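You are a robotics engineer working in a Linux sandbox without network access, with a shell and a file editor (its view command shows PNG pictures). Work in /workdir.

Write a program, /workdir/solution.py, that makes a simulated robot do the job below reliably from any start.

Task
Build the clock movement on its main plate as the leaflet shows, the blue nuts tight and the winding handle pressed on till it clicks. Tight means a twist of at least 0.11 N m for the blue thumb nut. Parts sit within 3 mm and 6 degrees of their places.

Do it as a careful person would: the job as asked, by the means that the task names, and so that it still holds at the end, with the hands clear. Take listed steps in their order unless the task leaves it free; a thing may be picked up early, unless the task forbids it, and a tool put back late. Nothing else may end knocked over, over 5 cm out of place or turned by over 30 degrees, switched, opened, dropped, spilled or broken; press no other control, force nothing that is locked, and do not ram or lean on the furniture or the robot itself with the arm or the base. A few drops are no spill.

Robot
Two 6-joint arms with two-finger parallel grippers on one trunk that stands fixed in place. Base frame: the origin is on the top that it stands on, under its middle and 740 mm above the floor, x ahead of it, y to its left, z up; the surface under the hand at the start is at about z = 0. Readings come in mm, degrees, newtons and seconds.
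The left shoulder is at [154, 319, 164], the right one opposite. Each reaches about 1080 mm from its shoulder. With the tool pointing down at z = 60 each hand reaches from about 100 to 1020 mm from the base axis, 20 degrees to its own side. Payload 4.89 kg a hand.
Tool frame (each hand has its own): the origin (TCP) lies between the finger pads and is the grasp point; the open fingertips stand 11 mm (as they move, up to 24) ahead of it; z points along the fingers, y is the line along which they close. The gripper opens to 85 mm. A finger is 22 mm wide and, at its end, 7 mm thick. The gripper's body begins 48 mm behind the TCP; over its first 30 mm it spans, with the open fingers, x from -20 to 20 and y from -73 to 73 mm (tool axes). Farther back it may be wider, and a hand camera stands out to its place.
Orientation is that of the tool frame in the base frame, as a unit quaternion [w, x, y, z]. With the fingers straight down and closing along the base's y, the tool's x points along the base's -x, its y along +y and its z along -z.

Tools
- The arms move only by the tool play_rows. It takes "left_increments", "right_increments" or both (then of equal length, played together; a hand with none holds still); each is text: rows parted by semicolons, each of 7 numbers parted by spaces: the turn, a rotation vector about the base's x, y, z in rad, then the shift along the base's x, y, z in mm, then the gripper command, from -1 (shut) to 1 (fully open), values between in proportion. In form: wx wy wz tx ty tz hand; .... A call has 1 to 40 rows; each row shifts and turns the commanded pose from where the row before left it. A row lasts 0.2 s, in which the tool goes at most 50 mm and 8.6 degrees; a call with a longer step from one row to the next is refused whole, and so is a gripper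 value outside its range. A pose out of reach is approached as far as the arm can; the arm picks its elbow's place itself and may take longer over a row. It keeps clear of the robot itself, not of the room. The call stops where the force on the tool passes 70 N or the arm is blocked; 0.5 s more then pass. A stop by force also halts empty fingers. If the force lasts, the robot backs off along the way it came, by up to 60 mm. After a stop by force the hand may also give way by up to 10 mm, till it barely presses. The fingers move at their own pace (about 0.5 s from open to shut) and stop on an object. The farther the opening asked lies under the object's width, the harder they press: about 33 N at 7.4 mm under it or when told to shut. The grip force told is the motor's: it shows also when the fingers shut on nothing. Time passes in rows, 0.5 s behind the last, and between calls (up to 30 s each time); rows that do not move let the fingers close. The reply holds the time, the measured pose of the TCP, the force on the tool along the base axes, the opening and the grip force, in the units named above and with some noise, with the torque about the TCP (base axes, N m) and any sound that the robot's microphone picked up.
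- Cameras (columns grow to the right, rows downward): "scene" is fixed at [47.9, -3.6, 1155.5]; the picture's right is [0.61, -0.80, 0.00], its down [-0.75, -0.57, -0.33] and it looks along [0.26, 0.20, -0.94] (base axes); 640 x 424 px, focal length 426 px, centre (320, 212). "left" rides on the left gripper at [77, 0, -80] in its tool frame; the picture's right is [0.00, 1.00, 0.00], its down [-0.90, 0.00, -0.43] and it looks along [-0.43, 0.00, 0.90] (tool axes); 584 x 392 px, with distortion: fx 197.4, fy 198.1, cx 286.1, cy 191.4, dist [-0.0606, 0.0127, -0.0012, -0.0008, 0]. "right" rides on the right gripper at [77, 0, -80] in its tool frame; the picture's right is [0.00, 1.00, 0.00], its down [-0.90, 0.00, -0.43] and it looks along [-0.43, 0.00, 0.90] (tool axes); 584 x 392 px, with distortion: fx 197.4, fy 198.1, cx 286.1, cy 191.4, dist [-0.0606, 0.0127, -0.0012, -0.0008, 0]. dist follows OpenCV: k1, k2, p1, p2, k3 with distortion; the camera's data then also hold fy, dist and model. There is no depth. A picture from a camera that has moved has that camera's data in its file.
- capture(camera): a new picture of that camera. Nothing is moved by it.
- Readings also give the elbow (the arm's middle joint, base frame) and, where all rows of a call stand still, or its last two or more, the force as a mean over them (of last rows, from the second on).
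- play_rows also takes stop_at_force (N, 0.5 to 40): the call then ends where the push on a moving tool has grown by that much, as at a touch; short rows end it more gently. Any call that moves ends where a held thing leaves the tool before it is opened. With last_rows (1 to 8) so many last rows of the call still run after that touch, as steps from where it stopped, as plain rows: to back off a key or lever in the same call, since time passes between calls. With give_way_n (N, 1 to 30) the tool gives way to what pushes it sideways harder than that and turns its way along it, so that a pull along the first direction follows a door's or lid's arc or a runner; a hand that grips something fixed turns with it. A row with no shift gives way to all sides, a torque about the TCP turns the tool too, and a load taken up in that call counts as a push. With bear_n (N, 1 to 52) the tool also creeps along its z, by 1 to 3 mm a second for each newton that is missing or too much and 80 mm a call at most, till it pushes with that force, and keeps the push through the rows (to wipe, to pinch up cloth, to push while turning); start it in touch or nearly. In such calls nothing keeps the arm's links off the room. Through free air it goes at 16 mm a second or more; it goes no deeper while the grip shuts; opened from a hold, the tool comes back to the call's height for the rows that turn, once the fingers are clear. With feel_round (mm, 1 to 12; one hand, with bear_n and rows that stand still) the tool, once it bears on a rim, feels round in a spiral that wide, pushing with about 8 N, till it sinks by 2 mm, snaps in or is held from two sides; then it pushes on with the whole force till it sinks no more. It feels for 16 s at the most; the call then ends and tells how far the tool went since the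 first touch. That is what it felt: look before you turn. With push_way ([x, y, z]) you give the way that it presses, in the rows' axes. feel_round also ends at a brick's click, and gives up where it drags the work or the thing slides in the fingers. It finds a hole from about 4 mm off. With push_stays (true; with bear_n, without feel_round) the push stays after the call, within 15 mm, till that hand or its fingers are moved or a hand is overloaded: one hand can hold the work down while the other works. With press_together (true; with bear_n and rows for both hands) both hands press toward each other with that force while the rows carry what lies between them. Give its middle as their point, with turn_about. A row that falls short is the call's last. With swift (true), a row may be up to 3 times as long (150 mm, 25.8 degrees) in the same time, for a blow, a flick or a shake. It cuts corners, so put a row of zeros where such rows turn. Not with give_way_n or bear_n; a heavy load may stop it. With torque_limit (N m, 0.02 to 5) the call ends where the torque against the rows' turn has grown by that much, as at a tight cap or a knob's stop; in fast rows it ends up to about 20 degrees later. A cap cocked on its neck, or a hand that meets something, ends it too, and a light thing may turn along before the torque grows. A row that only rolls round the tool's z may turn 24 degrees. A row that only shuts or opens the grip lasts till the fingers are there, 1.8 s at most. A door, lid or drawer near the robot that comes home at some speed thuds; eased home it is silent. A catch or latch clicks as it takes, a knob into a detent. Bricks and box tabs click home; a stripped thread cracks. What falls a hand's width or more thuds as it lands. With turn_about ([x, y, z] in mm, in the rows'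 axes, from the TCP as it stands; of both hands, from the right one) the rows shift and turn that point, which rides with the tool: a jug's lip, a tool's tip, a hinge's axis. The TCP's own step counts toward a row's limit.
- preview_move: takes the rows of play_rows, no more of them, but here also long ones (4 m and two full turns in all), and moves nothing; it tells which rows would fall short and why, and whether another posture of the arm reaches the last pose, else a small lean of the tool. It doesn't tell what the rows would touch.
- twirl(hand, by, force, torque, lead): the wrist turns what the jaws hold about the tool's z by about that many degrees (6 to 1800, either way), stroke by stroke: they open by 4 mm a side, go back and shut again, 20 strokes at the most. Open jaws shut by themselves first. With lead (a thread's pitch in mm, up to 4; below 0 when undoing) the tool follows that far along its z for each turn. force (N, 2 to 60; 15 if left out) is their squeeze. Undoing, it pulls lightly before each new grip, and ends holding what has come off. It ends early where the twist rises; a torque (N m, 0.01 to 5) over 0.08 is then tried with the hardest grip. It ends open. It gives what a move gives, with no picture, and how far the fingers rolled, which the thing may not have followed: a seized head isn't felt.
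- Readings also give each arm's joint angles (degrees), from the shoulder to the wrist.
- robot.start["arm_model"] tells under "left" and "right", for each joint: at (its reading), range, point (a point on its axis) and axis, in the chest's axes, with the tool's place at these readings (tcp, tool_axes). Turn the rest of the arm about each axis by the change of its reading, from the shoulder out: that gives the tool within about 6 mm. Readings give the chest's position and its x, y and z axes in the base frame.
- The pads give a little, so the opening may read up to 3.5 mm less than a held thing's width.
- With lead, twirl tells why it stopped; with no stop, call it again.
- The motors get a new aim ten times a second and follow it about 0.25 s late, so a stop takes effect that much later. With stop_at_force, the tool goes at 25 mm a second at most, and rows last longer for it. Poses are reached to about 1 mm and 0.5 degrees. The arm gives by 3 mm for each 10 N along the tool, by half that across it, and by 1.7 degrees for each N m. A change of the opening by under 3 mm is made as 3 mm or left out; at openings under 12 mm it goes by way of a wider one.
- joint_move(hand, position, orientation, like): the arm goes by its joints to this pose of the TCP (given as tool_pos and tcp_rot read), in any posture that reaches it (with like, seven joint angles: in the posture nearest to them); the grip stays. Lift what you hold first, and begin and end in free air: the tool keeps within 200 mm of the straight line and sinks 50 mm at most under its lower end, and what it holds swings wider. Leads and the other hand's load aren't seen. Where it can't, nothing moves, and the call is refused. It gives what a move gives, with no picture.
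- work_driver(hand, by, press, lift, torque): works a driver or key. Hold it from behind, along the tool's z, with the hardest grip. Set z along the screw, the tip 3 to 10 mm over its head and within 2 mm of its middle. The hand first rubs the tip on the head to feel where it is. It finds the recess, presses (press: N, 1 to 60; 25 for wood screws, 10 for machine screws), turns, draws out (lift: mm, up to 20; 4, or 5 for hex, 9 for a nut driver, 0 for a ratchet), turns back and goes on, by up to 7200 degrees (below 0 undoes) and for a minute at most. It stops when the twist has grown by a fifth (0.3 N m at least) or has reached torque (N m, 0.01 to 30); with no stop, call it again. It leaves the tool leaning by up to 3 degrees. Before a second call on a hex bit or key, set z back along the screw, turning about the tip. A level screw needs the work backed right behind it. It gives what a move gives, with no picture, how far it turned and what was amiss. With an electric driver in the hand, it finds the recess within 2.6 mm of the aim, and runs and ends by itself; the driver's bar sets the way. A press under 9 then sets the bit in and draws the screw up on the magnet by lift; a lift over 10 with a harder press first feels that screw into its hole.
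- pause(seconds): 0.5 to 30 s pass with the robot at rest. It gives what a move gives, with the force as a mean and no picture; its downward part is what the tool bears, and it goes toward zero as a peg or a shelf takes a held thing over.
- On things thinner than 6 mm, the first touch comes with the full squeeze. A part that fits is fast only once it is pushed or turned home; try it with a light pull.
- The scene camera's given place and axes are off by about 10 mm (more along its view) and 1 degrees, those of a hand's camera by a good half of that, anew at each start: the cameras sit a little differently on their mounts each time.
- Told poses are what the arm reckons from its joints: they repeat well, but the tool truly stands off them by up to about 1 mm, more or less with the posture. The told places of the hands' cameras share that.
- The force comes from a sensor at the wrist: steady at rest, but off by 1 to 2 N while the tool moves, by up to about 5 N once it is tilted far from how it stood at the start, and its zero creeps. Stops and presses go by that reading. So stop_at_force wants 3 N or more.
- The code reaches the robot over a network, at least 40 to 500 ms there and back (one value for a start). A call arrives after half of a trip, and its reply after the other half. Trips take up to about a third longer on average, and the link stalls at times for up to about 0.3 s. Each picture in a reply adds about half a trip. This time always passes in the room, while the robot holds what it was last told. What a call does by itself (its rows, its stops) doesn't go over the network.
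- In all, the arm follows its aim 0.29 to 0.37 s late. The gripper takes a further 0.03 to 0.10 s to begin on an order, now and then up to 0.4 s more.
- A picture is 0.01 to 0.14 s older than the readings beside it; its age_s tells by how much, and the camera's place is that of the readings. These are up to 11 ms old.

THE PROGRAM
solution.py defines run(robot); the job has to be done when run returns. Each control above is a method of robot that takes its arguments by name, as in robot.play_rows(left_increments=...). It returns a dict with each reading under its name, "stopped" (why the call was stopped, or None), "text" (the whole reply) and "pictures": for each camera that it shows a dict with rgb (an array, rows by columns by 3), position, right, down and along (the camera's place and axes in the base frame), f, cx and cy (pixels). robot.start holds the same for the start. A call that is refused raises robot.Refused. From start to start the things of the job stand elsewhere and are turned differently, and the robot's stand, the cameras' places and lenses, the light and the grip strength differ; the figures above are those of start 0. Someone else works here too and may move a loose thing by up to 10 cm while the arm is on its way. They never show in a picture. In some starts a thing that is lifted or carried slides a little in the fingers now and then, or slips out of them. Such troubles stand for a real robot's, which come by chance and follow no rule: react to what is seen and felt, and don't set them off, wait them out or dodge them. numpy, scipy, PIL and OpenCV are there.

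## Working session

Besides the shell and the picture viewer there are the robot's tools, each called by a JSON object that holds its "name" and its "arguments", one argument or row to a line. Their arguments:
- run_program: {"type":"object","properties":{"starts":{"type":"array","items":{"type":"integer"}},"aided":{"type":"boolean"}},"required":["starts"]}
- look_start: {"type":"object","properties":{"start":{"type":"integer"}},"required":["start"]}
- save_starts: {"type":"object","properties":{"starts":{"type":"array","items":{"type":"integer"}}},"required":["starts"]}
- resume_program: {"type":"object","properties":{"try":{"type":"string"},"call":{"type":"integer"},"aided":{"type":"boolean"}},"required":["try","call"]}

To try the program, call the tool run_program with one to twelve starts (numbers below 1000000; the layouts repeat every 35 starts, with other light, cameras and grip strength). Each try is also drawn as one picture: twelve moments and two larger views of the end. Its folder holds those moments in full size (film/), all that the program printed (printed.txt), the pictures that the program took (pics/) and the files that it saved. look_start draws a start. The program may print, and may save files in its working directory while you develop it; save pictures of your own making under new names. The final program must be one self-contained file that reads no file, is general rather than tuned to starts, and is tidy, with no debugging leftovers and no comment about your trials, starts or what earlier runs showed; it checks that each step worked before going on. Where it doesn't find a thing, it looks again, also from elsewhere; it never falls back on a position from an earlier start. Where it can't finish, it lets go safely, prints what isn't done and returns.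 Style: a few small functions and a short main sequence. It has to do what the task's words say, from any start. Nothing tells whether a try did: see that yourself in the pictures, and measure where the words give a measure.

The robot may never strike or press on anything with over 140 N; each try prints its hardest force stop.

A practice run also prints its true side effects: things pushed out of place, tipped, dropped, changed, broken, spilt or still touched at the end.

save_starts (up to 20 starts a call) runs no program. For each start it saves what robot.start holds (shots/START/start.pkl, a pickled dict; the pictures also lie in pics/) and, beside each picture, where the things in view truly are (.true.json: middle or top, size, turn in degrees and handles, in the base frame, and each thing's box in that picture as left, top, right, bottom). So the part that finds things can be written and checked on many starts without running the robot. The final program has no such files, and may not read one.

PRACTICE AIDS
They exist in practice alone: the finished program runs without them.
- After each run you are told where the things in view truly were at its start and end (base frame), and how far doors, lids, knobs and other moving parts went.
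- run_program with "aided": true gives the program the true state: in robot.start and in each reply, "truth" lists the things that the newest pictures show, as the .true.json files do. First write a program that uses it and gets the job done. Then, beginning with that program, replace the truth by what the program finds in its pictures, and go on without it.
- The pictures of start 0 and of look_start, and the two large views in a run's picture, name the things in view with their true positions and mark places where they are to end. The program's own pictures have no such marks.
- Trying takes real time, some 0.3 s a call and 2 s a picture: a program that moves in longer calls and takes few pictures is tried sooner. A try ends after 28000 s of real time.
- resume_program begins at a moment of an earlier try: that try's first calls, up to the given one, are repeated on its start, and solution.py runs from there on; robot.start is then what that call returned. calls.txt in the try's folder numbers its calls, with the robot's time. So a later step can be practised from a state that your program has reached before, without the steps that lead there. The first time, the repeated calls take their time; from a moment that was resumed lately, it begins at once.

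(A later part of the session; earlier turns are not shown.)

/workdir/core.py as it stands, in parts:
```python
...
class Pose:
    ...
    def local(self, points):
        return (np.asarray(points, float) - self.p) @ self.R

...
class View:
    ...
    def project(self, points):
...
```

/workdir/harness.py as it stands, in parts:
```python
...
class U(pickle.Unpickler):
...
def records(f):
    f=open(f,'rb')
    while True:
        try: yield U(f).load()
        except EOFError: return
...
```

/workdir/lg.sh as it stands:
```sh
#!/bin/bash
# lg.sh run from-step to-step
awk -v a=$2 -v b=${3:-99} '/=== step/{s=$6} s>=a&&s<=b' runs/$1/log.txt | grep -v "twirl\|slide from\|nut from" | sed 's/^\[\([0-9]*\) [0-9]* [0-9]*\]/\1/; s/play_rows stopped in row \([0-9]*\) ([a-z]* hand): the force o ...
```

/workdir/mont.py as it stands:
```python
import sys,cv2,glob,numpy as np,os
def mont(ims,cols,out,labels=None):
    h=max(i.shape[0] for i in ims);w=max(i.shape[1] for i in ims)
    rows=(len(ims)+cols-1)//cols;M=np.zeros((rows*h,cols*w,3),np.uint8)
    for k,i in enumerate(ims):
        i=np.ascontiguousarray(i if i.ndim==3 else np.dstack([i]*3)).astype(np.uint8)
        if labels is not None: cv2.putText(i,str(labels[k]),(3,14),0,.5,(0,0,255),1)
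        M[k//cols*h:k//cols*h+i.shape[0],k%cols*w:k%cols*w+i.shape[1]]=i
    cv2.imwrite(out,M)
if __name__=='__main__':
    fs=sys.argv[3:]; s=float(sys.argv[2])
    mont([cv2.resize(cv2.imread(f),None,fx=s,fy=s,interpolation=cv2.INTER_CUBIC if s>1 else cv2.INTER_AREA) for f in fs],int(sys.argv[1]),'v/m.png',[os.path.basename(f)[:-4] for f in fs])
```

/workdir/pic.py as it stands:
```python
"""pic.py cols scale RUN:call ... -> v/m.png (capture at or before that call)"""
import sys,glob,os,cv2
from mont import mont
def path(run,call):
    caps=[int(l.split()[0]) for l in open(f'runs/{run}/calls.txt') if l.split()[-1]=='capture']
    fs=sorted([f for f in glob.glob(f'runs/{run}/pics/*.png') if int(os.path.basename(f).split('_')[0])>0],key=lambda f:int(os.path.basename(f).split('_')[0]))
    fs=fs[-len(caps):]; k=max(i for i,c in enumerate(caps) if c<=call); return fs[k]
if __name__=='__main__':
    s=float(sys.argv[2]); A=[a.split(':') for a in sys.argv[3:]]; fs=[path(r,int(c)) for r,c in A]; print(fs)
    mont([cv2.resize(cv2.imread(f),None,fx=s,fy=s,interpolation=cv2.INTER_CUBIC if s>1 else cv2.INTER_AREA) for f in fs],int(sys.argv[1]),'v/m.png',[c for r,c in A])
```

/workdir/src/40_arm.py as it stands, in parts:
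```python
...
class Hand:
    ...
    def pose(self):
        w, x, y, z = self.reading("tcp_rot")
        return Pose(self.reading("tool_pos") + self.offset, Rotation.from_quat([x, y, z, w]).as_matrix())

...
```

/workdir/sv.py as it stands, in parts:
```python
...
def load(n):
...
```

```bash
cd /workdir && ./lg.sh 033_start217 15 16; ./lg.sh 033_start221 16 16;  ./lg.sh 033_start215 14 14; python3 pic.py 2 1.3 033_start217:751 033_start217:775 033_start221:825 033_start215:704
```

```text
729 === step 15 nut
738 stock 3 ['nut [491.8 2.6 15. ] t0 su0.78 ']
740 plan left seat c1.5 w17.5/27.5 s0/0 tip [0. 0. 1.8]
749 * touch r7h [491.5 2.8 45.2] F [1. 0. 1.2] w 27.7
750 * touch r4h [491.5 2.8 45.2] F [0.9 -0.2 1.4] w 27.7
751 PRINT Trying again: the grip on the nut missed.
762 stock 3 ['nut [492. 2.6 14.7] t0 su0.79 ']
764 plan left seat c1.5 w17.5/27.5 s0/0 tip [0. 0. 1.8]
773 * touch r7h [492.5 2.4 44.8] F [1. 0.1 1. ] w 27.7
774 * touch r4h [492.6 2.5 44.3] F [0.6 0.4 0.3] w 27.7
775 PRINT Trying again: the grip on the nut missed.
786 stock 3 ['nut [488.9 1.1 14.9] t0 su0.76 ']
788 plan left seat c1.6 w17.5/27.5 s0/0 tip [0. 0. 1.8]
798 took nut [489. 1.2 15. ] t0 su0.76 w 17.9
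802 hold [0.5 0.4 0. ] [0. -0. -0.] w 17.9 su 0.67 
806 * touch r10 [247.2 80.4 106.8] F [0.2 0.1 0.7] w 17.9
807 * touch r4h [247.2 80.4 106.8] F [0.4 0.1 1.1] w 17.9
810 nut to [246.8 80.7 100.3]
814 sits True 0.66 
814 === step 16 nut
823 stock 3 ['nut [209. 103.4 9. ] t91 su0.60 ']
825 plan left relay t0 [134. -43.3 0. ] c11.1 w17.5/27.5 s51/40 tip [1.5 0. 7.8]
836 * play_rows stopped in row 2 (left hand): the force on the tool passed its limit a [184.8 105.3 29.4] F [-1. -0.6 -1.1] w 0.0
837 PRINT Trying again: the grip on the nut missed.
848 stock 3 ['nut [211.5 94.5 9.1] t31 su0.78 ']
850 plan left relay t0 [134. -43.3 0. ] c4.1 w17.5/27.5 s8/30 tip [-7.5 -0.3 6.3]
856 took nut [211.5 94.5 8.9] t31 su0.78 w 17.6
860 hold [-0.1 -0.1 -0. ] [0. -0. 0.] w 17.6 su 0.59 
866 * touch r13 [136.8 -47.3 27.4] F [1.3 -0.9 1.3] w 17.6
869 put down nut [134.5 -43.5 6.9] t0 su0.00
878 stock 3 ['nut [134.1 -43. 6.5] t0 su0.76 ']
880 plan left seat c4.6 w17.5/27.5 s0/0 tip [0. 0. 1.8]
890 took nut [134.1 -43. 6.6] t0 su0.76 w 17.6
894 hold [-0.4 -0.1 -0. ] [0. 0. -0.] w 17.6 su 0.71 
900 * touch r11 [302.5 -17. 105.1] F [0.5 -0.6 0.3] w 17.1
901 * touch r4h [302.5 -17. 105.1] F [0.9 -0.6 0.1] w 17.1
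904 nut to [302.6 -17.3 99.9]
908 sits True 0.63 
803 === step 16 nut
812 stock 3 ['nut [487. 3.4 14.8] t0 su0.81 ']
814 plan left seat c1.5 w17.5/27.5 s0/0 tip [0. 0. 1.8]
823 * touch r7h [486.6 4.1 45.8] F [0. 1.2 1.2] w 27.2
824 * touch r4h [486.6 4.1 45.8] F [0.1 1.3 1.1] w 27.2
825 PRINT Trying again: the grip on the nut missed.
836 stock 3 ['nut [487. 3.3 14.6] t0 su0.83 ']
838 plan left seat c1.5 w17.5/27.5 s0/0 tip [0. 0. 1.8]
847 * touch r7h [487.5 3.4 45.9] F [0.4 1.7 0.9] w 27.2
848 * touch r4h [487.5 3.3 45.9] F [0.6 1.4 0.7] w 27.2
849 PRINT Trying again: the grip on the nut missed.
860 stock 3 ['nut [487.2 3.4 14.8] t0 su0.81 ']
862 plan left seat c1.6 w17.5/27.5 s0/0 tip [0. 0. 1.8]
872 took nut [487.1 3.4 14.8] t0 su0.81 w 17.9
876 hold [-0.1 0. 0. ] [-0. 0. 0.] w 17.9 su 0.76 
878 * touch r10 [302.7 -17.5 105.5] F [0.3 1.2 0.1] w 17.6
879 * touch r4h [302.7 -17.5 105.5] F [0.6 1.3 0.3] w 17.6
882 nut to [302.4 -17.8 101.1]
886 sits True 0.68 
682 === step 14 nut
691 stock 3 ['nut [481.4 -201.3 15. ] t0 su0.80 ']
693 plan left seat c1.6 w17.5/27.5 s0/0 tip [0. 0. 1.8]
704 PRINT Trying again: the grip on the nut missed.
715 stock 3 ['nut [482.3 -200.1 14.6] t0 su0.78 ']
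717 plan left seat c1.6 w17.5/27.5 s0/0 tip [0. 0. 1.8]
727 took nut [482.4 -200.1 14.6] t0 su0.78 w 18.0
731 hold [0.3 -0.1 0. ] [-0. -0. 0.] w 18.0 su 0.76 
734 * touch r10 [341.1 -94. 105.1] F [-0.5 -1.2 1.5] w 18.0
735 * touch r4h [341.1 -94. 105.1] F [-0.3 -0.8 1. ] w 18.0
738 nut to [342.2 -94.3 98.5]
742 sits True 0.66 
['runs/033_start217/pics/803_left.png', 'runs/033_start217/pics/827_left.png', 'runs/033_start221/pics/880_left.png', 'runs/033_start215/pics/754_left.png']
```

View /workdir/v/m.png

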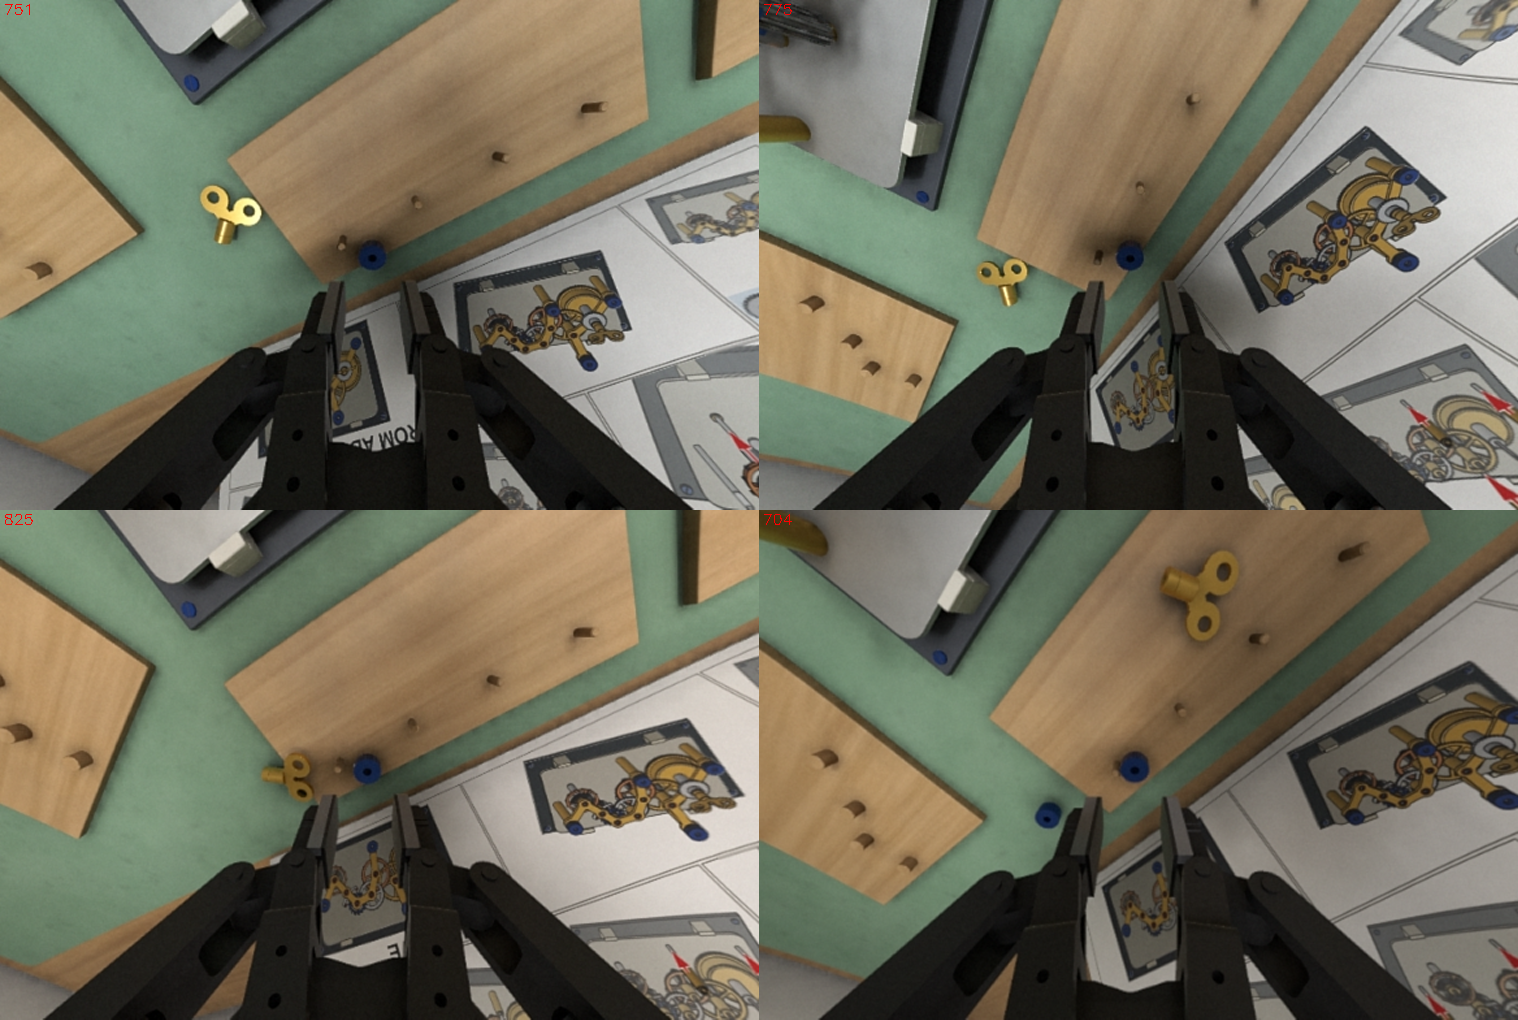

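```bash
cd /workdir && cat src/37_search.py
```

```text
# ---------------------------------------------------------------- finding the parts

TILE, SLIDE, FAR = 24, 10, 220.0


def sphere(count):
    """Directions spread evenly, from the top down."""
    z, a = 1 - (2 * np.arange(count) + 1) / count, 2.39996 * np.arange(count)
    return np.c_[np.sqrt(1 - z * z) * np.cos(a), np.sqrt(1 - z * z) * np.sin(a), z]


class Kind:
    """A kind of part: its shape, the ways it may lie, and small pictures of it from any side."""

    def __init__(self, name):
        self.name, self.shape = name, SHAPES[name]
        self.skin = skin(self.shape, 2.5)
        self.is_flat, self.is_round = name in HOLES, name not in (*HOLES, "fork", "handle")
        self.middle = (self.skin.min(0) + self.skin.max(0)) / 2
        self.radius = np.linalg.norm(self.skin - self.middle, axis=1).max()
        self.step = 2 * self.radius / TILE
        self.colours = sorted({solid.colour for solid in self.shape})
        most = 0 if self.is_flat else 95 if name == "pillar" else 180
        axes = [UP] + [axis for axis in sphere(130 if self.is_round else 80) if 12 < angle(axis, UP) < most]
        spins = [0] if self.is_round else range(0, 180 if name == "handle" else 360, 8 if self.is_flat else 30)
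        self.ways = np.array([swing(UP, axis) @ turn(UP, spin) for axis in axes for spin in spins])
        self.heights = -((self.skin - self.middle) @ self.ways[:, 2].T).min(0)

    @functools.cache
    def tile(self, key):
        """How much of each cell each colour covers, with the part's z and x axes along these in the camera's axes."""
        axes = frame(key[:3], key[3:] or (0.3, 0.91, 0.1))
        u, v = np.meshgrid(*[(np.arange(2 * TILE) - TILE + 0.5) * self.step / 2] * 2)
        colours = paint(self.shape, self.middle - FAR * axes[2], np.dstack([u, v, 0 * u + FAR]) @ axes)
        return np.uint8([(colours == colour).reshape(TILE, 2, TILE, 2).sum((1, 3)) for colour in self.colours]).ravel()

    def tiles(self, camera, ways):
        seen = camera.T @ ways
        keys = seen[..., 2] if self.is_round else np.c_[seen[..., 2], seen[..., 0]]
        keys = np.round(keys * (7 if self.is_round or self.is_flat else 3)).astype(int)
        return np.float32([self.tile(tuple(key)) for key in keys.tolist()]) / 4


KINDS = {name: Kind(name) for name in SHAPES}


def paint(solids, eye, rays, screens=()):
    """The colour that each ray meets first."""
    nearest, colours = np.min([solid.entry(eye, rays) for solid in screens], axis=0, initial=np.inf), NOTHING
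    for solid in solids:
        depth = solid.entry(eye, rays)
        nearest, colours = np.minimum(nearest, depth), np.where(depth < nearest, solid.colour, colours)
    return colours


def window(view, centre, count, step, screens=()):
    """A camera turned to the centre, a square of points that faces it there, and the evidence at these."""
    camera = Pose(view.pose.p, frame(centre - view.pose.p, UP))
    u, v = np.meshgrid(*[(np.arange(count) - count / 2 + 0.5) * step] * 2)
    points = centre + np.dstack([u, v]) @ camera.R[:, :2].T
    evidence = sample(view.evidence, view.project(points)) / np.float32(100)
    for solid in screens:
        hidden = solid.entry(camera.p, points - camera.p) < 1
        evidence[hidden] = np.maximum(evidence[hidden], 0)
    return camera, points, np.dstack([evidence, 0.8 * np.maximum(evidence[..., STEEL], 0)])


def best_views(views, point, screens, count=6):
    """The nearest views, from different places, in which nothing hides the point."""
    chosen = []
    for view in sorted(views, key=lambda view: np.linalg.norm(view.pose.p - point)):
        eye = view.pose.p
        if (len(chosen) < count and view.pose.local(point)[2] > 30 and view.holds(view.project(point), 12)
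                and all(np.linalg.norm(eye - other.pose.p) > 25 for other in chosen)
                and all(solid.entry(eye, point - eye, 1) > 1 for solid in (*view.own_hand, *screens))):
            chosen.append(view)
    return chosen


def guesses(kind, place, floors, views, screens):
    """Poses near the place in which the kind's colours agree with the views, each with its score, best first."""
    shifts = np.array(list(itertools.product(range(-6, 7), range(-6, 7)))) * kind.step
    middles = np.array([(*(place[:2] + shift), floor) for shift in shifts for floor in floors], np.float32)
    middles = middles + np.float32(kind.heights[:, None, None] * UP)
    centre, total = np.r_[place[:2], np.mean(floors) + kind.heights.mean()], 0
    for view in views:
        camera, _, evidence = window(view, centre, 2 * (TILE + 2 * SLIDE), kind.step / 2, screens)
        evidence = cv2.resize(evidence, None, fx=0.5, fy=0.5, interpolation=cv2.INTER_AREA)[..., kind.colours]
        cuts = np.lib.stride_tricks.sliding_window_view(evidence, (TILE, TILE), (0, 1))
        scores = kind.tiles(camera.R, kind.ways) @ cuts.reshape((2 * SLIDE + 1) ** 2, -1).T
        seen = np.float32(middles - camera.p) @ np.float32(camera.R)
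        cells = seen[..., :2] / seen[..., 2:] * np.linalg.norm(centre - camera.p) / kind.step
        cells = np.clip(cells + SLIDE + 0.5, 0, 2 * SLIDE).astype(int)
        total = total + np.take_along_axis(scores, cells[..., 1] * (2 * SLIDE + 1) + cells[..., 0], 1)
    scores, spots = total.max(1) * kind.step ** 2 / len(views), total.argmax(1)
    for i in np.argsort(-scores):
        pose = Pose(middles[i, spots[i]] - kind.ways[i] @ kind.middle, kind.ways[i])
        if all(solid.distance(pose(kind.skin[::7])).min() > -4 for solid in screens):
            yield scores[i], pose


class Part:
    """A part of the kit where it is believed to be."""

    def __init__(self, kind, pose):
        self.kind, self.pose = kind, pose
        self.score = self.purity = self.support = 0.0
        self.views, self.screens = [], []

    @property
    def solids(self):
        return placed(self.kind.shape, self.pose)

    @property
    def middle(self):
        return self.pose(self.kind.middle)

    @property
    def bottom(self):
        return self.pose(self.kind.skin)[:, 2].min()

    def judge(self, views, screens):
        """Notes the evidence that the part accounts for, in all and per area, and how well its edges agree."""
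        kind, solids, score, area = self.kind, self.solids, 0.0, 50
        for view in views:
            camera, points, evidence = window(view, self.middle, 64, kind.radius / 30)
            colours = paint(solids, camera.p, points - camera.p, screens)
            found = np.take_along_axis(evidence, colours[..., None], 2)[colours != NOTHING]
            score, area = score + found.sum(), area + np.count_nonzero(found)
        self.score, self.purity = score * (kind.radius / 30) ** 2 / len(views), score / area
        self.support = edge_support(kind.shape, self.pose, views, screens)
        self.views, self.screens = views, screens
        return self

    def is_plain(self):
        return self.is_upright and self.kind.name != "fork" and self.support > (0.62 if self.kind.name == "barrel" else 0.53)

    def is_mounted(self):
        """Whether it clearly stands on the movement. Only edges count there, as the polished parts mirror each other."""
        return self.is_upright and self.support > 0.47 and self.bottom > PLATE_TOP - 3

    def is_real(self, least):
        return self.is_mounted() or self.support > least and self.purity > 0.4 and self.score > 70

    @property
    def merit(self):
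        likely = 1.15 if self.is_upright else 1 if self.pose.tilt < 125 else 0.8
        return self.score * self.support * likely * np.interp(self.bottom, (-5, -2), (0.5, 1))

    @property
    def is_upright(self):
        return self.pose.tilt < 1

    def fit(self, views, screens, reaches=(4, 3, 2, 1.5, 1.5)):
        """Lays the part on the views' edges, and stands it upright where that fits as well."""
        kind = self.kind
        shape, pose = placed(kind.shape, Pose(-kind.middle)), Pose(self.middle, self.pose.R)
        pose = fit_edges(shape, pose, views, (6, 6, 4, 0.25, 0.25, 0.25), reaches, screens)
        if kind.name == "pillar" and pose.tilt > 90:
            pose = pose @ Pose(R=DOWN)
        if pose.tilt < (3 if kind.is_flat else 130 / kind.radius):
            level = Pose(pose.p, swing(pose.axis, UP) @ pose.R)
            level = fit_edges(shape, level, views, (3, 3, 3, 1e-5, 1e-5, 0.2), (2, 1.5), screens)
            if edge_support(shape, level, views, screens) > edge_support(shape, pose, views, screens) - 0.04:
                pose = level
        self.pose = pose @ Pose(-kind.middle)
        return self.judge(views, screens)

    def polished(self):
        """The best fit among those that start from small changes of this one."""
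        best, kind, pivot = self, self.kind, Pose(self.kind.skin.mean(0))
        for size, first, spins in ((14, 0, (30, 120)), (7, 30, (8, 120))):
            ways, start = [heading(first + a) for a in range(0, 360, 60)], best.pose @ pivot
            if kind.is_flat:
                start = Pose(start.p, frame(UP, start.R[:, 0]))
                changes = [Pose(size / 2 * way, turn(UP, sign * size / 4)) for way in ways for sign in (-1, 1)]
            else:
                changes = [Pose(R=turn(way, size)) for way in ways]
                changes += [Pose(R=turn(UP, sign * spin)) for spin in spins for sign in (-1, 1) if not kind.is_round]
            fits = [Part(kind, start @ change @ pivot.inverse()).fit(self.views, self.screens, (6, 4, 3, 2, 1.5, 1.5))
                    for change in changes]
            best = max([best] + fits, key=lambda part: part.support * part.merit)
        return best


def distinct(kind, scored, count):
    """The first of the guesses that differ clearly in their turn, and the first upright one."""
    chosen, columns = [], slice(2 if kind.is_round else 0, 3)
    for score, pose in scored:
        if len(chosen) < count and all((pose.R * other.R)[:, columns].sum(0).min() < 0.8 for _, other in chosen):
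            chosen.append((score, pose))
        elif pose.axis[2] == 1 and all(other.axis[2] < 1 for _, other in chosen):
            chosen.insert(1, (score, pose))
    return chosen


def identify(kinds, place, views, screens):
    """A list with the part of one of these kinds that the views most likely show near the place, if any."""
    floors = (PLATE_TOP,) if screens and distance(screens, np.r_[place[:2], 24]) < 0 else (0, 7)
    options = {kind: distinct(kind, guesses(kind, place, (*floors, 18) if kind.is_flat else floors, views, screens),
                              30 if kind.name == "nut" else 6) for kind in kinds}
    firsts = sorted(((score, kind, pose) for kind in kinds for score, pose in options[kind][:2] if score > 40),
                    key=lambda trial: -trial[0])
    parts = [Part(kind, pose).fit(views, screens) for score, kind, pose in firsts[:4] if score > 0.5 * firsts[0][0]]
    best = max(parts, key=lambda part: part.merit, default=None)
    if best and best.support > 0.22 and not (best.is_upright and best.support > 0.52):
        parts += [Part(best.kind, pose).fit(views, screens) for _, pose in options[best.kind][1:]]
        best = max(parts, key=lambda part: part.merit).fit(views, screens)
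        best = best.polished() if best.score > 400 and best.support < 0.48 else best
    return [best] if best else []


def hot_spots(views, grid):
    """Places over the grid of floor points where the views agree on something unexplained, strongest first."""
    total, count = np.zeros((2, 4, *grid.shape[:2]), np.float32)
    for view in views:
        strongest = np.float32(view.evidence.max(-1))
        heat, known = (cv2.GaussianBlur(image, (0, 0), 2.5)
                       for image in (np.maximum(strongest, 0) / 230, np.float32(strongest != 0)))
        for level, height in enumerate((6, 16, 27, 38)):
            points = grid + height * UP
            pixels, weight = view.project(points), np.exp(-np.sum((points - view.pose.p) ** 2, -1) / 300 ** 2)
            total[level] += weight * sample(heat, pixels)
            count[level] += weight * sample(known, pixels)
    heat = total / (count + 0.25)
    top = heat.max(0)
    rows, columns = np.nonzero((top == ndimage.maximum_filter(top, 7)) & (top > 0.2))
    spots = grid[rows, columns] + np.take((6, 16, 27, 38), heat.argmax(0)[rows, columns])[:, None] * UP
    return list(spots[np.argsort(-top[rows, columns])])


def discover(wanted, views, grid, screens, hunches=()):
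    """Those of the wanted kinds (a list with repeats) that the views show over the grid or near the hunches."""
    wanted, found = list(wanted), []

    def around(point):
        return best_views(views, point, screens), [solid for solid in screens if solid.distance(point) < 80]

    for least in (0.48, 0.36):
        candidates = [Part(part.kind, part.pose).fit(*around(part.middle)) for part in hunches
                      if part.kind in wanted and around(part.middle)[0]]
        for spot in hot_spots(views, grid)[:10 + 2 * len(wanted)] if wanted else ():
            sure = [solid for part in candidates if part.is_mounted() or min(part.support, part.purity) > 0.5
                    for solid in part.solids]
            if len(around(spot)[0]) > 1 and not (sure and distance(sure, spot) < 12):
                candidates += identify(set(wanted), spot, *around(spot))
        for part in sorted(candidates, key=lambda part: (-part.support * part.is_mounted(), -part.merit)):
            is_new = all(distance(other.solids, part.pose(part.kind.skin[::5])).mean() > 4 for other in found)
            if part.kind in wanted and is_new and part.judge(part.views, part.screens).is_real(least):
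                wanted.remove(part.kind)
                found.append(part if part.is_plain() else part.polished())
                for view in views:
                    view.explain(found[-1].solids)
    return found


def nearness(view, points, reach):
    """A weight for a 2-D array of points that fades with distance, and is nil where the view does not show them."""
    pixels = view.project(points)
    shown = view.holds(pixels) & (sample(view.finger_mask, pixels) == 0)
    return shown * np.exp(-np.sum((points - view.pose.p) ** 2, -1) / reach ** 2)


def spot_leaflet(plate, views):
    """The pose of the leaflet's foot, where the bench beyond the plate gives way to paper, which is bluer."""
    x, y = np.meshgrid(np.arange(-360, 361, 4), np.arange(205, 281, 1.5))
    found = []
    for yaw in np.arange(-4, 4.1, 0.5):
        ground = plate @ Pose(R=turn(UP, yaw))
        points = ground(np.dstack([x, y, 0 * x]))
        total, seen = 0, 1e-9
        for view in views:
            colours, weight = sample(view.rgb, view.project(points)) + 4.0, nearness(view, points, 120)
            total, seen = total + weight * np.minimum(colours[..., 2] / colours[..., 1], 1), seen + weight
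        merit = cv2.filter2D(total / seen, -1, np.outer(np.repeat((-1.0, 1.0), 4), np.ones(105)))
        best = np.unravel_index(merit.argmax(), merit.shape)
        found.append((merit[best], ground @ Pose((x[best], y[best] - 1, 0))))
    return max(found, key=lambda item: item[0])[1]


class Floor:
    """The bench round the plate: the boards on it, their pegs, and how much bare room there is round each place."""

    def __init__(self, plate, views):
        self.corner = Pose(plate((-420, -305, 0)) * (1, 1, 0), frame(UP, plate.R[:, 0]))
        x, y = np.meshgrid(np.arange(0, 1045, 3), np.arange(0, 735, 3))
        self.grid = self.corner(np.dstack([x, y, 0 * x]))
        mat, wood, marks, seen = np.zeros((4, *x.shape))
        for view in views:
            plan, pixels = ground_plan(view, self.grid + 4 * UP), view.project(self.grid + 14 * UP)
            weight = nearness(view, self.grid + 4 * UP, 200)
            mat, wood, seen = mat + weight * (plan == MAT), wood + weight * (plan == WOOD), seen + weight
            marks += weight * np.sqrt(sample(view.dark_marks(), pixels))
        marks /= seen + 0.05
        on_mat = (x < 870) & (y < 527) & (np.abs(plate.local(self.grid)[..., :2]) > (115, 74)).any(-1)
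        self.boards = self.oblongs(on_mat & (wood > mat))
        pegs = self.grid[(marks == ndimage.maximum_filter(marks, 9)) & (marks > 0.3)]
        self.pegs = [drum(6, 0, 19, at=peg[:2]) for peg in pegs if self.inside(peg) > 12]
        bare = on_mat & (mat + wood > 0.6 * seen + 0.01) & (marks < 0.27) & (np.abs(self.inside(self.grid)) > 3)
        self.room = 3 * ndimage.distance_transform_edt(np.pad(bare, 1))[1:-1, 1:-1]

    def oblongs(self, mask):
        """A block for each large patch of the mask."""
        mask, disc = np.uint8(ndimage.binary_fill_holes(mask)), cv2.getStructuringElement(cv2.MORPH_ELLIPSE, (13, 13))
        patches, count = ndimage.label(cv2.morphologyEx(mask, cv2.MORPH_OPEN, disc))
        blocks = []
        for k in range(count):
            points = self.grid[mask & cv2.dilate(np.uint8(patches == k + 1), np.ones((7, 7))) > 0]
            spans = {yaw: np.percentile(points @ turn(UP, yaw), (2, 98), axis=0) for yaw in np.arange(0, 90, 0.5)}
            yaw = min(spans, key=lambda yaw: np.prod((spans[yaw][1] - spans[yaw][0])[:2]))
            x, y, _ = (spans[yaw].mean(0) + (spans[yaw] - spans[yaw].mean(0)) / 0.96).T
            blocks.append(block(x, y, (-100, BOARD_TOP)).moved(Pose(R=turn(UP, yaw))))
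        return blocks

    def inside(self, points):
        """How far the points lie inside a board's outline; negative outside."""
        return -np.min([board.distance(points * (1, 1, 0) - 46 * UP) for board in self.boards], axis=0, initial=99)

    def gap(self, points, margin):
        """How high the points are over the bench or a board, which counts as wider by the margin."""
        return points[..., 2] - np.interp(self.inside(points) + margin, (-1, 1), (0, BOARD_TOP))

    def around(self, centre, reach):
        column, row = np.int32(self.corner.local(centre)[:2] / 3)
        rows, columns = (np.unique(np.clip(np.arange(k - reach // 3, k + reach // 3), 0, n - 1))
                         for k, n in zip((row, column), self.room.shape))
        return self.grid[np.ix_(rows, columns)]
```

```bash
cd /workdir && cat > t4.py <<'P'
import sys,glob,pickle,numpy as np
from harness import *
for run in sorted(glob.glob('runs/03[23]*/ck0.pkl')):
    c=U(open(run,'rb')).load()
    P=np.array([c.plate.local(p.pose.p) for p in c.floor.pegs])
    far=P[P[:,1]>120]
    print(run[5:17],len(P),'far',[(round(x),round(y)) for x,y,z in sorted(far.tolist())], 'half',c.floor.pegs[0].half)
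P
OMP_NUM_THREADS=1 python3 t4.py
```

```text
032_start211 11 far [(-282, 169), (-189, 172), (-96, 187), (-42, 187), (66, 184)] half [3.  3.  9.5]
032_start231 11 far [(-291, 127), (-285, 187), (-195, 124), (-192, 187), (0, 196), (54, 193), (87, 175)] half [3.  3.  9.5]
032_start239 13 far [(-282, 169), (-189, 172), (-81, 184), (-27, 184), (27, 184), (81, 184)] half [3.  3.  9.5]
032_start240 11 far [(-282, 169), (-189, 172), (-87, 193), (-33, 193), (21, 193), (78, 190)] half [3.  3.  9.5]
032_start243 10 far [(-282, 169), (-189, 172), (-27, 184), (27, 184), (81, 184)] half [3.  3.  9.5]
033_start212 12 far [(-282, 169), (-81, 184), (-27, 184), (3, 190), (27, 184), (81, 184)] half [3.  3.  9.5]
033_start214 12 far [(-282, 169), (-189, 172), (-90, 172), (-36, 175), (18, 178), (72, 181)] half [3.  3.  9.5]
033_start215 12 far [(-282, 169), (-189, 172), (-81, 184), (-27, 184), (27, 184)] half [3.  3.  9.5]
033_start216 11 far [(-276, 172), (-183, 175), (-81, 184), (-27, 184), (27, 184), (81, 184)] half [3.  3.  9.5]
033_start217 9 far [(-282, 169), (-189, 172), (-81, 184), (-27, 184), (27, 184)] half [3.  3.  9.5]
033_start221 10 far [(-282, 169), (-204, 127), (-189, 172), (-81, 184), (-27, 184), (27, 184)] half [3.  3.  9.5]
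033_start222 10 far [(-282, 166), (-189, 172), (-81, 184), (-27, 184), (81, 184)] half [3.  3.  9.5]
```

```bash
cd /workdir && cat src/35_vision.py
```

```text
# ---------------------------------------------------------------- seeing

# Each material's shades: their weight, and mean and spread of log(R/G), log(B/G) and log(G / the bench's G).
SHADES = [(MAT, 1.5, (-0.185, -0.21, -0.1), (0.02, 0.025, 0.3)),
          (WOOD, 1.0, (0.2, -0.33, 0.05), (0.02, 0.03, 0.2)),
          (WOOD, 0.3, (0.28, -0.45, -0.3), (0.03, 0.045, 0.25)),
          (WOOD, 0.15, (0.08, -0.29, 0.15), (0.07, 0.03, 0.2)),
          (WOOD, 0.15, (0.16, -0.4, -0.6), (0.12, 0.09, 0.3)),
          (BRASS, 0.35, (0.2, -0.69, -0.1), (0.03, 0.06, 0.25)),
          (BRASS, 0.15, (0.41, -1.17, -0.5), (0.04, 0.12, 0.35)),
          (BRASS, 0.45, (0.19, -0.86, -0.5), (0.1, 0.16, 0.3)),
          (BRASS, 0.07, (0.05, -0.36, 0.3), (0.05, 0.18, 0.2)),
          (COPPER, 0.6, (0.38, -0.5, -0.35), (0.05, 0.06, 0.3)),
          (COPPER, 0.3, (0.24, -0.36, -0.2), (0.08, 0.07, 0.3)),
          (COPPER, 0.1, (0.02, -0.12, 0.4), (0.03, 0.09, 0.15)),
          (STEEL, 0.5, (0, -0.02, -0.1), (0.025, 0.03, 0.5)),
          (STEEL, 0.5, (0.08, -0.22, -0.6), (0.13, 0.14, 0.35)),
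          (BLUE, 0.5, (-0.47, 0.57, -0.9), (0.07, 0.06, 0.45)),
          (BLUE, 0.5, (-0.22, 0.33, -0.9), (0.17, 0.17, 0.45))]


class View:
    """A hand camera's picture. The hand's mount corrects the camera's told place."""

    def __init__(self, picture, hand):
        self.hand, self.fingers = hand, placed(gripper(hand.width)[:-2], hand.pose + -hand.offset)
        axes = np.array([picture["right"], picture["down"], picture["along"]], float).T
        self.told = Pose(picture["position"], Rotation.from_matrix(axes).as_matrix())
        self.focal = np.array([picture["f"], picture.get("fy", picture["f"])])
        self.centre = np.array([picture["cx"], picture["cy"]])
        self.lens = np.array(picture.get("dist", np.zeros(5)), float)
        self.rgb = np.array(picture["rgb"], np.uint8)
        self.size = np.array(self.rgb.shape[1::-1])

    @property
    def pose(self):
        return self.told @ self.hand.mount + self.hand.offset

    def project(self, points):
        q = self.pose.local(points)
        depth = np.maximum(q[..., 2], 1e-3)
        x, y = np.clip(q[..., 0] / depth, -2, 2), np.clip(q[..., 1] / depth, -2, 2)
        k1, k2, p1, p2, k3 = self.lens
        r2 = x * x + y * y
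        gain = 1 + r2 * (k1 + r2 * (k2 + r2 * k3))
        bent = [x * gain + 2 * p1 * x * y + p2 * (r2 + 2 * x * x), y * gain + 2 * p2 * x * y + p1 * (r2 + 2 * y * y)]
        return np.stack(bent, -1) * self.focal + self.centre

    def rays(self, pixels):
        matrix = np.r_[np.c_[np.diag(self.focal), self.centre], [[0, 0, 1]]]
        flat = cv2.undistortPointsIter(np.reshape(pixels, (-1, 1, 2)).astype(float), matrix, self.lens, None, None,
                                       (cv2.TERM_CRITERIA_COUNT, 12, 0))[:, 0]
        return (np.c_[flat, np.ones(len(flat))] @ self.pose.R.T).reshape(*np.shape(pixels)[:-1], 3)

    def holds(self, pixels, border=3):
        return ((pixels > border) & (pixels < self.size - 1 - border)).all(-1)

    @property
    def own_hand(self):
        return placed(self.fingers, Pose(self.hand.offset))

    def finger_mask(self):
        return np.uint8(self.silhouette(self.own_hand, 3))

    def slopes(self):
        """Gradients of brightness and of two colour differences, in hundredths."""
        mix = np.array([[0.33, 0.34, 0.33], [0.9, -0.9, 0], [0.45, 0.45, -0.9]], np.float32)
        image = cv2.GaussianBlur(np.float32(self.rgb) ** 0.7 @ mix.T, (0, 0), 0.6)
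        return [np.int16(cv2.Scharr(image, -1, *order, scale=100 / 32)) for order in ((1, 0), (0, 1))]

    def contrast(self, pixels, normals):
        dx, dy = (sample(slope, pixels, cv2.INTER_CUBIC) / 100 for slope in self.slopes)
        return np.linalg.norm(dx * normals[..., :1] + dy * normals[..., 1:], axis=-1)

    def chances(self):
        """The chance of each material at each pixel, in percent. The bench shows the camera's tint and exposure."""
        r, g, b = cv2.split(np.log(cv2.GaussianBlur(np.float32(self.rgb), (0, 0), 0.6) + 4))
        shades = np.dstack([r - g, b - g, g])
        errors = np.vstack([shades[g > 4] - np.float32(mean) for _, _, mean, _ in SHADES[:2]])
        errors = errors[np.abs(errors[:, :2]).max(1) < 0.1]
        shades = cv2.split(shades - (np.median(errors, axis=0) if len(errors) > 500 else np.float32([0, 0, 5])))
        density = np.full((6, *g.shape), 0.005, np.float32)
        for material, weight, mean, spread in SHADES:
            off = sum(np.square((shade - m) / s) for shade, m, s in zip(shades, mean, spread))
            density[material] += (1 + off / 8) ** -5.5 * float(weight / 14.4 / np.prod(spread))
        wood, mat = (cv2.blur(share, (41, 41)) for share in density[WOOD:] / density.sum(0))
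        density[WOOD] *= np.clip(2.5 * wood / (wood + mat + 1e-3), 0.3, 1) ** 3
        return np.uint8(np.dstack(100.5 * density / density.sum(0)))

    def evidence(self):
        """Log odds, in hundredths, for each material of the kit against the bench, where nothing explains it yet."""
        chances = np.float32(self.chances)
        return np.int16(100 * np.log((chances[..., :WOOD] + 10) / (chances[..., WOOD:].sum(-1, keepdims=True) + 10)))

    def dark_marks(self):
        """By what share each pixel is darker than its close surroundings."""
        red = np.float32(self.rgb[..., 0])
        return cv2.GaussianBlur(1 - red / (cv2.morphologyEx(red, cv2.MORPH_CLOSE, np.ones((9, 9))) + 1), (0, 0), 0.8)

    def silhouette(self, solids, grow):
        """The pixels that the solids cover, holes filled."""
        mask = np.zeros(self.rgb.shape[:2], np.uint8)
        for solid in solids:
            points = Solid(solid.pose, solid.half + grow, None, solid.is_round).skin(max(8, solid.half.max() / 8))
            seen = self.pose.local(points)
            points = points[(np.abs(seen[:, :2]) < (2.2, 1.6) * seen[:, 2:]).all(1)]
            if len(points):
                cv2.fillConvexPoly(mask, cv2.convexHull(np.int32(self.project(points).round())), 1)
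        return mask > 0

    def explain(self, solids, grow=1.5):
        """Takes away the evidence that known things account for."""
        self.evidence[self.silhouette(solids, grow)] = 0

    def explain_grey(self, solids):
        """Lets grey count as background where these solids are, so that parts still show against them."""
        mask = self.silhouette(solids, 2)
        self.evidence[mask] -= np.maximum(self.evidence[mask][:, [STEEL]], 0)


def sample(image, pixels, how=cv2.INTER_LINEAR):
    """The image at a 2-D array of pixel places."""
    return cv2.remap(image, np.float32(pixels), None, how)


def visible_edges(view, solids, screens=(), spacing=1.5):
    """Edge points of the solids that show in the view, with their pixels and normals in the picture."""
    eye = view.pose.p
    outlines = [solid.outline(eye, spacing) for solid in solids]
    points, tangents = (np.vstack(column) for column in zip(*outlines))
    owner = np.concatenate([np.full(len(own), i) for i, (own, _) in enumerate(outlines)])
    colour = np.array([solid.colour for solid in solids])[owner]
    pixels = view.project(points)
    shown = view.holds(pixels)
    for i, solid in enumerate(solids):
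        shown &= solid.entry(eye, points - eye, -0.15) > 1
        shown &= (owner == i) | (colour != solid.colour) | (solid.distance(points + 0.3 * unit(points - eye)) > -0.05)
    for solid in (*view.own_hand, *screens):
        shown &= solid.entry(eye, points - eye, 0.8) > 1
    along = view.project(points + 0.1 * tangents) - pixels
    return points[shown], pixels[shown], unit(along[shown, ::-1] * [1, -1])


def edge_offsets(view, pixels, normals, reach):
    """How far the picture's nearest strong edge lies from each point along its normal, and its weight."""
    steps = np.arange(-reach - 0.5, reach + 0.6, 0.5)
    profile = view.contrast(pixels[:, None] + steps[:, None] * normals[:, None], normals[:, None])
    before, here, after = profile[:, :-2], profile[:, 1:-1], profile[:, 2:]
    merit = (here > before) * (here >= after) * np.sqrt(here) * np.exp(-(steps[1:-1] / reach) ** 2)
    best = np.arange(len(pixels)), merit.argmax(1)
    before, here, after = before[best], here[best], after[best]
    fine = np.clip(0.25 * (after - before) / np.maximum(2 * here - before - after, 1e-6), -0.25, 0.25)
    return steps[1:-1][best[1]] + fine, (merit[best] > 0) * here ** 2 / (here ** 2 + 0.6)


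def edge_equations(view, solids, origin, reach, screens, spacing):
    """Rows (effect of a pose step about origin), pixel offsets and weights for one view."""
    points, pixels, normals = visible_edges(view, solids, screens, spacing)
    if len(points) == 0:
        return np.zeros((0, 6)), np.zeros(0), np.zeros(0)
    pull = np.stack([((view.project(points + 0.1 * e) - pixels) * normals).sum(1) * 10 for e in np.eye(3)], 1)
    return np.c_[pull, np.cross(points - origin, pull)], *edge_offsets(view, pixels, normals, reach)


def robust_step(rows, offsets, weights, reach, slack, strayed):
    """The step that best explains the offsets, while the total change stays near its slack."""
    step, prior = np.zeros(rows.shape[1]), 1 / np.square(slack)
    for scale in (reach, reach / 2, reach / 3.5, reach / 3.5):
        w = weights / (1 + ((offsets - rows @ step) / scale) ** 2) ** 2
        step = np.linalg.solve(rows.T * w @ rows + np.diag(prior), rows.T * w @ offsets - prior * strayed)
    return step


def fit_edges(shape, pose, views, slack, reaches=(4, 3, 2, 1.5, 1.5), screens=(), spacing=1.5, axes=np.eye(3)):
    """Moves the shape onto the views' edges; slack is how freely (mm, rad), along and about the axes."""
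    start, basis = pose, np.kron(np.eye(2), axes)
    for reach in reaches:
        solids = placed(shape, pose)
        equations = [edge_equations(view, solids, pose.p, reach, screens, spacing) for view in views]
        rows, offsets, weights = (np.concatenate(column) for column in zip(*equations))
        pose = pose.nudged(basis @ robust_step(rows @ basis, offsets, weights, reach, slack, start.step_to(pose) @ basis))
    return pose


def edge_support(shape, pose, views, screens=(), spacing=1.5):
    """The share of the shape's visible edges that the views bear out."""
    found = [edge_equations(view, placed(shape, pose), pose.p, 2, screens, spacing)[1:] for view in views]
    offsets, weights = (np.concatenate(column) for column in zip(*found))
    return float((weights * np.exp(-(offsets / 0.9) ** 2)).sum() / (len(offsets) + 5))


def picture_shift(view, solids, reach):
    """The pixel shift that lays the solids' edges best on the picture's."""
    _, pixels, normals = visible_edges(view, solids, spacing=3)
    shifts = np.array(list(itertools.product(range(-reach, reach + 1), repeat=2)))
    if len(pixels) == 0:
        return np.zeros(2)
    strength = view.contrast(pixels[::2, None] + shifts, normals[::2, None])
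    return shifts[(strength / (strength + 2)).sum(0).argmax()]


def align(hand, plate, views, reaches):
    """Moves the camera's mount and the plate's pose together onto the edges; returns the latter."""
    slack = np.array([30, 30, 0.02, 0.004, 0.004, 0.2, 8, 8, 8, 0.02, 0.02, 0.02])
    for reach in reaches:
        solids, equations = placed(PLATE, plate), []
        for view in views:
            rows, offsets, weights = edge_equations(view, solids, view.pose.p, reach, (), 3)
            if reach > 6:
                offsets = visible_edges(view, solids, spacing=3)[2] @ picture_shift(view, solids, reach)
                weights = np.full(len(offsets), 0.1)
            on_plate = np.c_[rows[:, :3], rows[:, 3:] + np.cross(view.pose.p - plate.p, rows[:, :3])]
            on_mount = -np.c_[rows[:, :3] @ view.told.R, rows[:, 3:] @ view.told.R]
            equations.append((np.c_[on_plate, on_mount], offsets, weights / 10))
        strayed = np.r_[0, 0, plate.p[2], Pose().step_to(Pose(R=swing(UP, plate.axis)))[3:], np.zeros(6)]
        step = robust_step(*(np.concatenate(column) for column in zip(*equations)), reach, slack, strayed)
        plate, hand.mount = plate.nudged(step[:6]), hand.mount.nudged(step[6:])
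    return plate


def calibrate(hand, plate, views):
    """Finds the hand camera's true mount; returns the plate's pose as that hand sees it."""
    found = []
    for depth in (0, -8, 8, -16, 16, -24, 24):
        hand.mount = Pose((0, 0, depth))
        pose = align(hand, plate, views, (18, 8, 5, 4, 3, 2, 2))
        found.append((edge_support(PLATE, pose, views, spacing=3), pose, hand.mount))
        if found[-1][0] > 0.58:
            break
    _, pose, hand.mount = max(found, key=lambda item: item[0])
    return align(hand, pose, views, (2, 2, 1.5, 1.5, 1.5))


def ground_plan(view, points):
    """The likeliest material at a 2-D array of points; -1 where they are out of view."""
    pixels = view.project(points)
    materials = sample(np.uint8(view.chances.argmax(-1)), pixels, cv2.INTER_NEAREST)
    return np.where(view.holds(pixels), materials.astype(int), -1)


def spot_plate(view):
    """The plate's rough pose, as a grey oblong with the mat all round it, or None."""
    x, y = np.meshgrid(np.arange(-600, 600, 3), np.arange(-450, 450, 3))
    found = []
    for yaw in range(-120, -59, 3):
        ground = Pose((*view.pose.p[:2], 0), turn(UP, yaw))
        plan = ground_plan(view, ground(np.dstack([x, y, 0 * x + 12])))
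        inner, whole, rim = (cv2.boxFilter(np.float32(plan == material), -1, size, normalize=False)
                             for material, size in ((STEEL, (75, 47)), (MAT, (75, 47)), (MAT, (85, 57))))
        merit = (inner - whole) / (75 * 47) + (rim - whole) / (85 * 57 - 75 * 47)
        best = np.unravel_index(merit.argmax(), merit.shape)
        found.append((merit[best], Pose(ground((x[best], y[best], 0)), ground.R)))
    merit, pose = max(found, key=lambda item: item[0])
    return pose if merit > 1.15 else None
```

```bash
cd /workdir && cat > t5.py <<'P'
import sys,glob,pickle,numpy as np
from harness import *
from mont import mont
out=[];lab=[]
for run,calls in (('033_start217',(738,786)),('033_start221',(812,)),('033_start215',(691,))):
    for r in records(f'runs/{run}/rec.pkl'):
        if r['tag']=='stock' and r['call'] in calls:
            k,p=r['found'][0]
            for v in r['views']:
                x,y=np.int32(v.project(p(k.middle)))
                im=cv2.copyMakeBorder(v.rgb[...,::-1],50,50,50,50,0)[y:y+100,x:x+100]
                out.append(cv2.resize(im,None,fx=3,fy=3,interpolation=cv2.INTER_CUBIC)); lab.append(str(r['call']))
mont(out,6,'v/m.png',lab)
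P
OMP_NUM_THREADS=1 python3 t5.py
```

```text
(no output)
```

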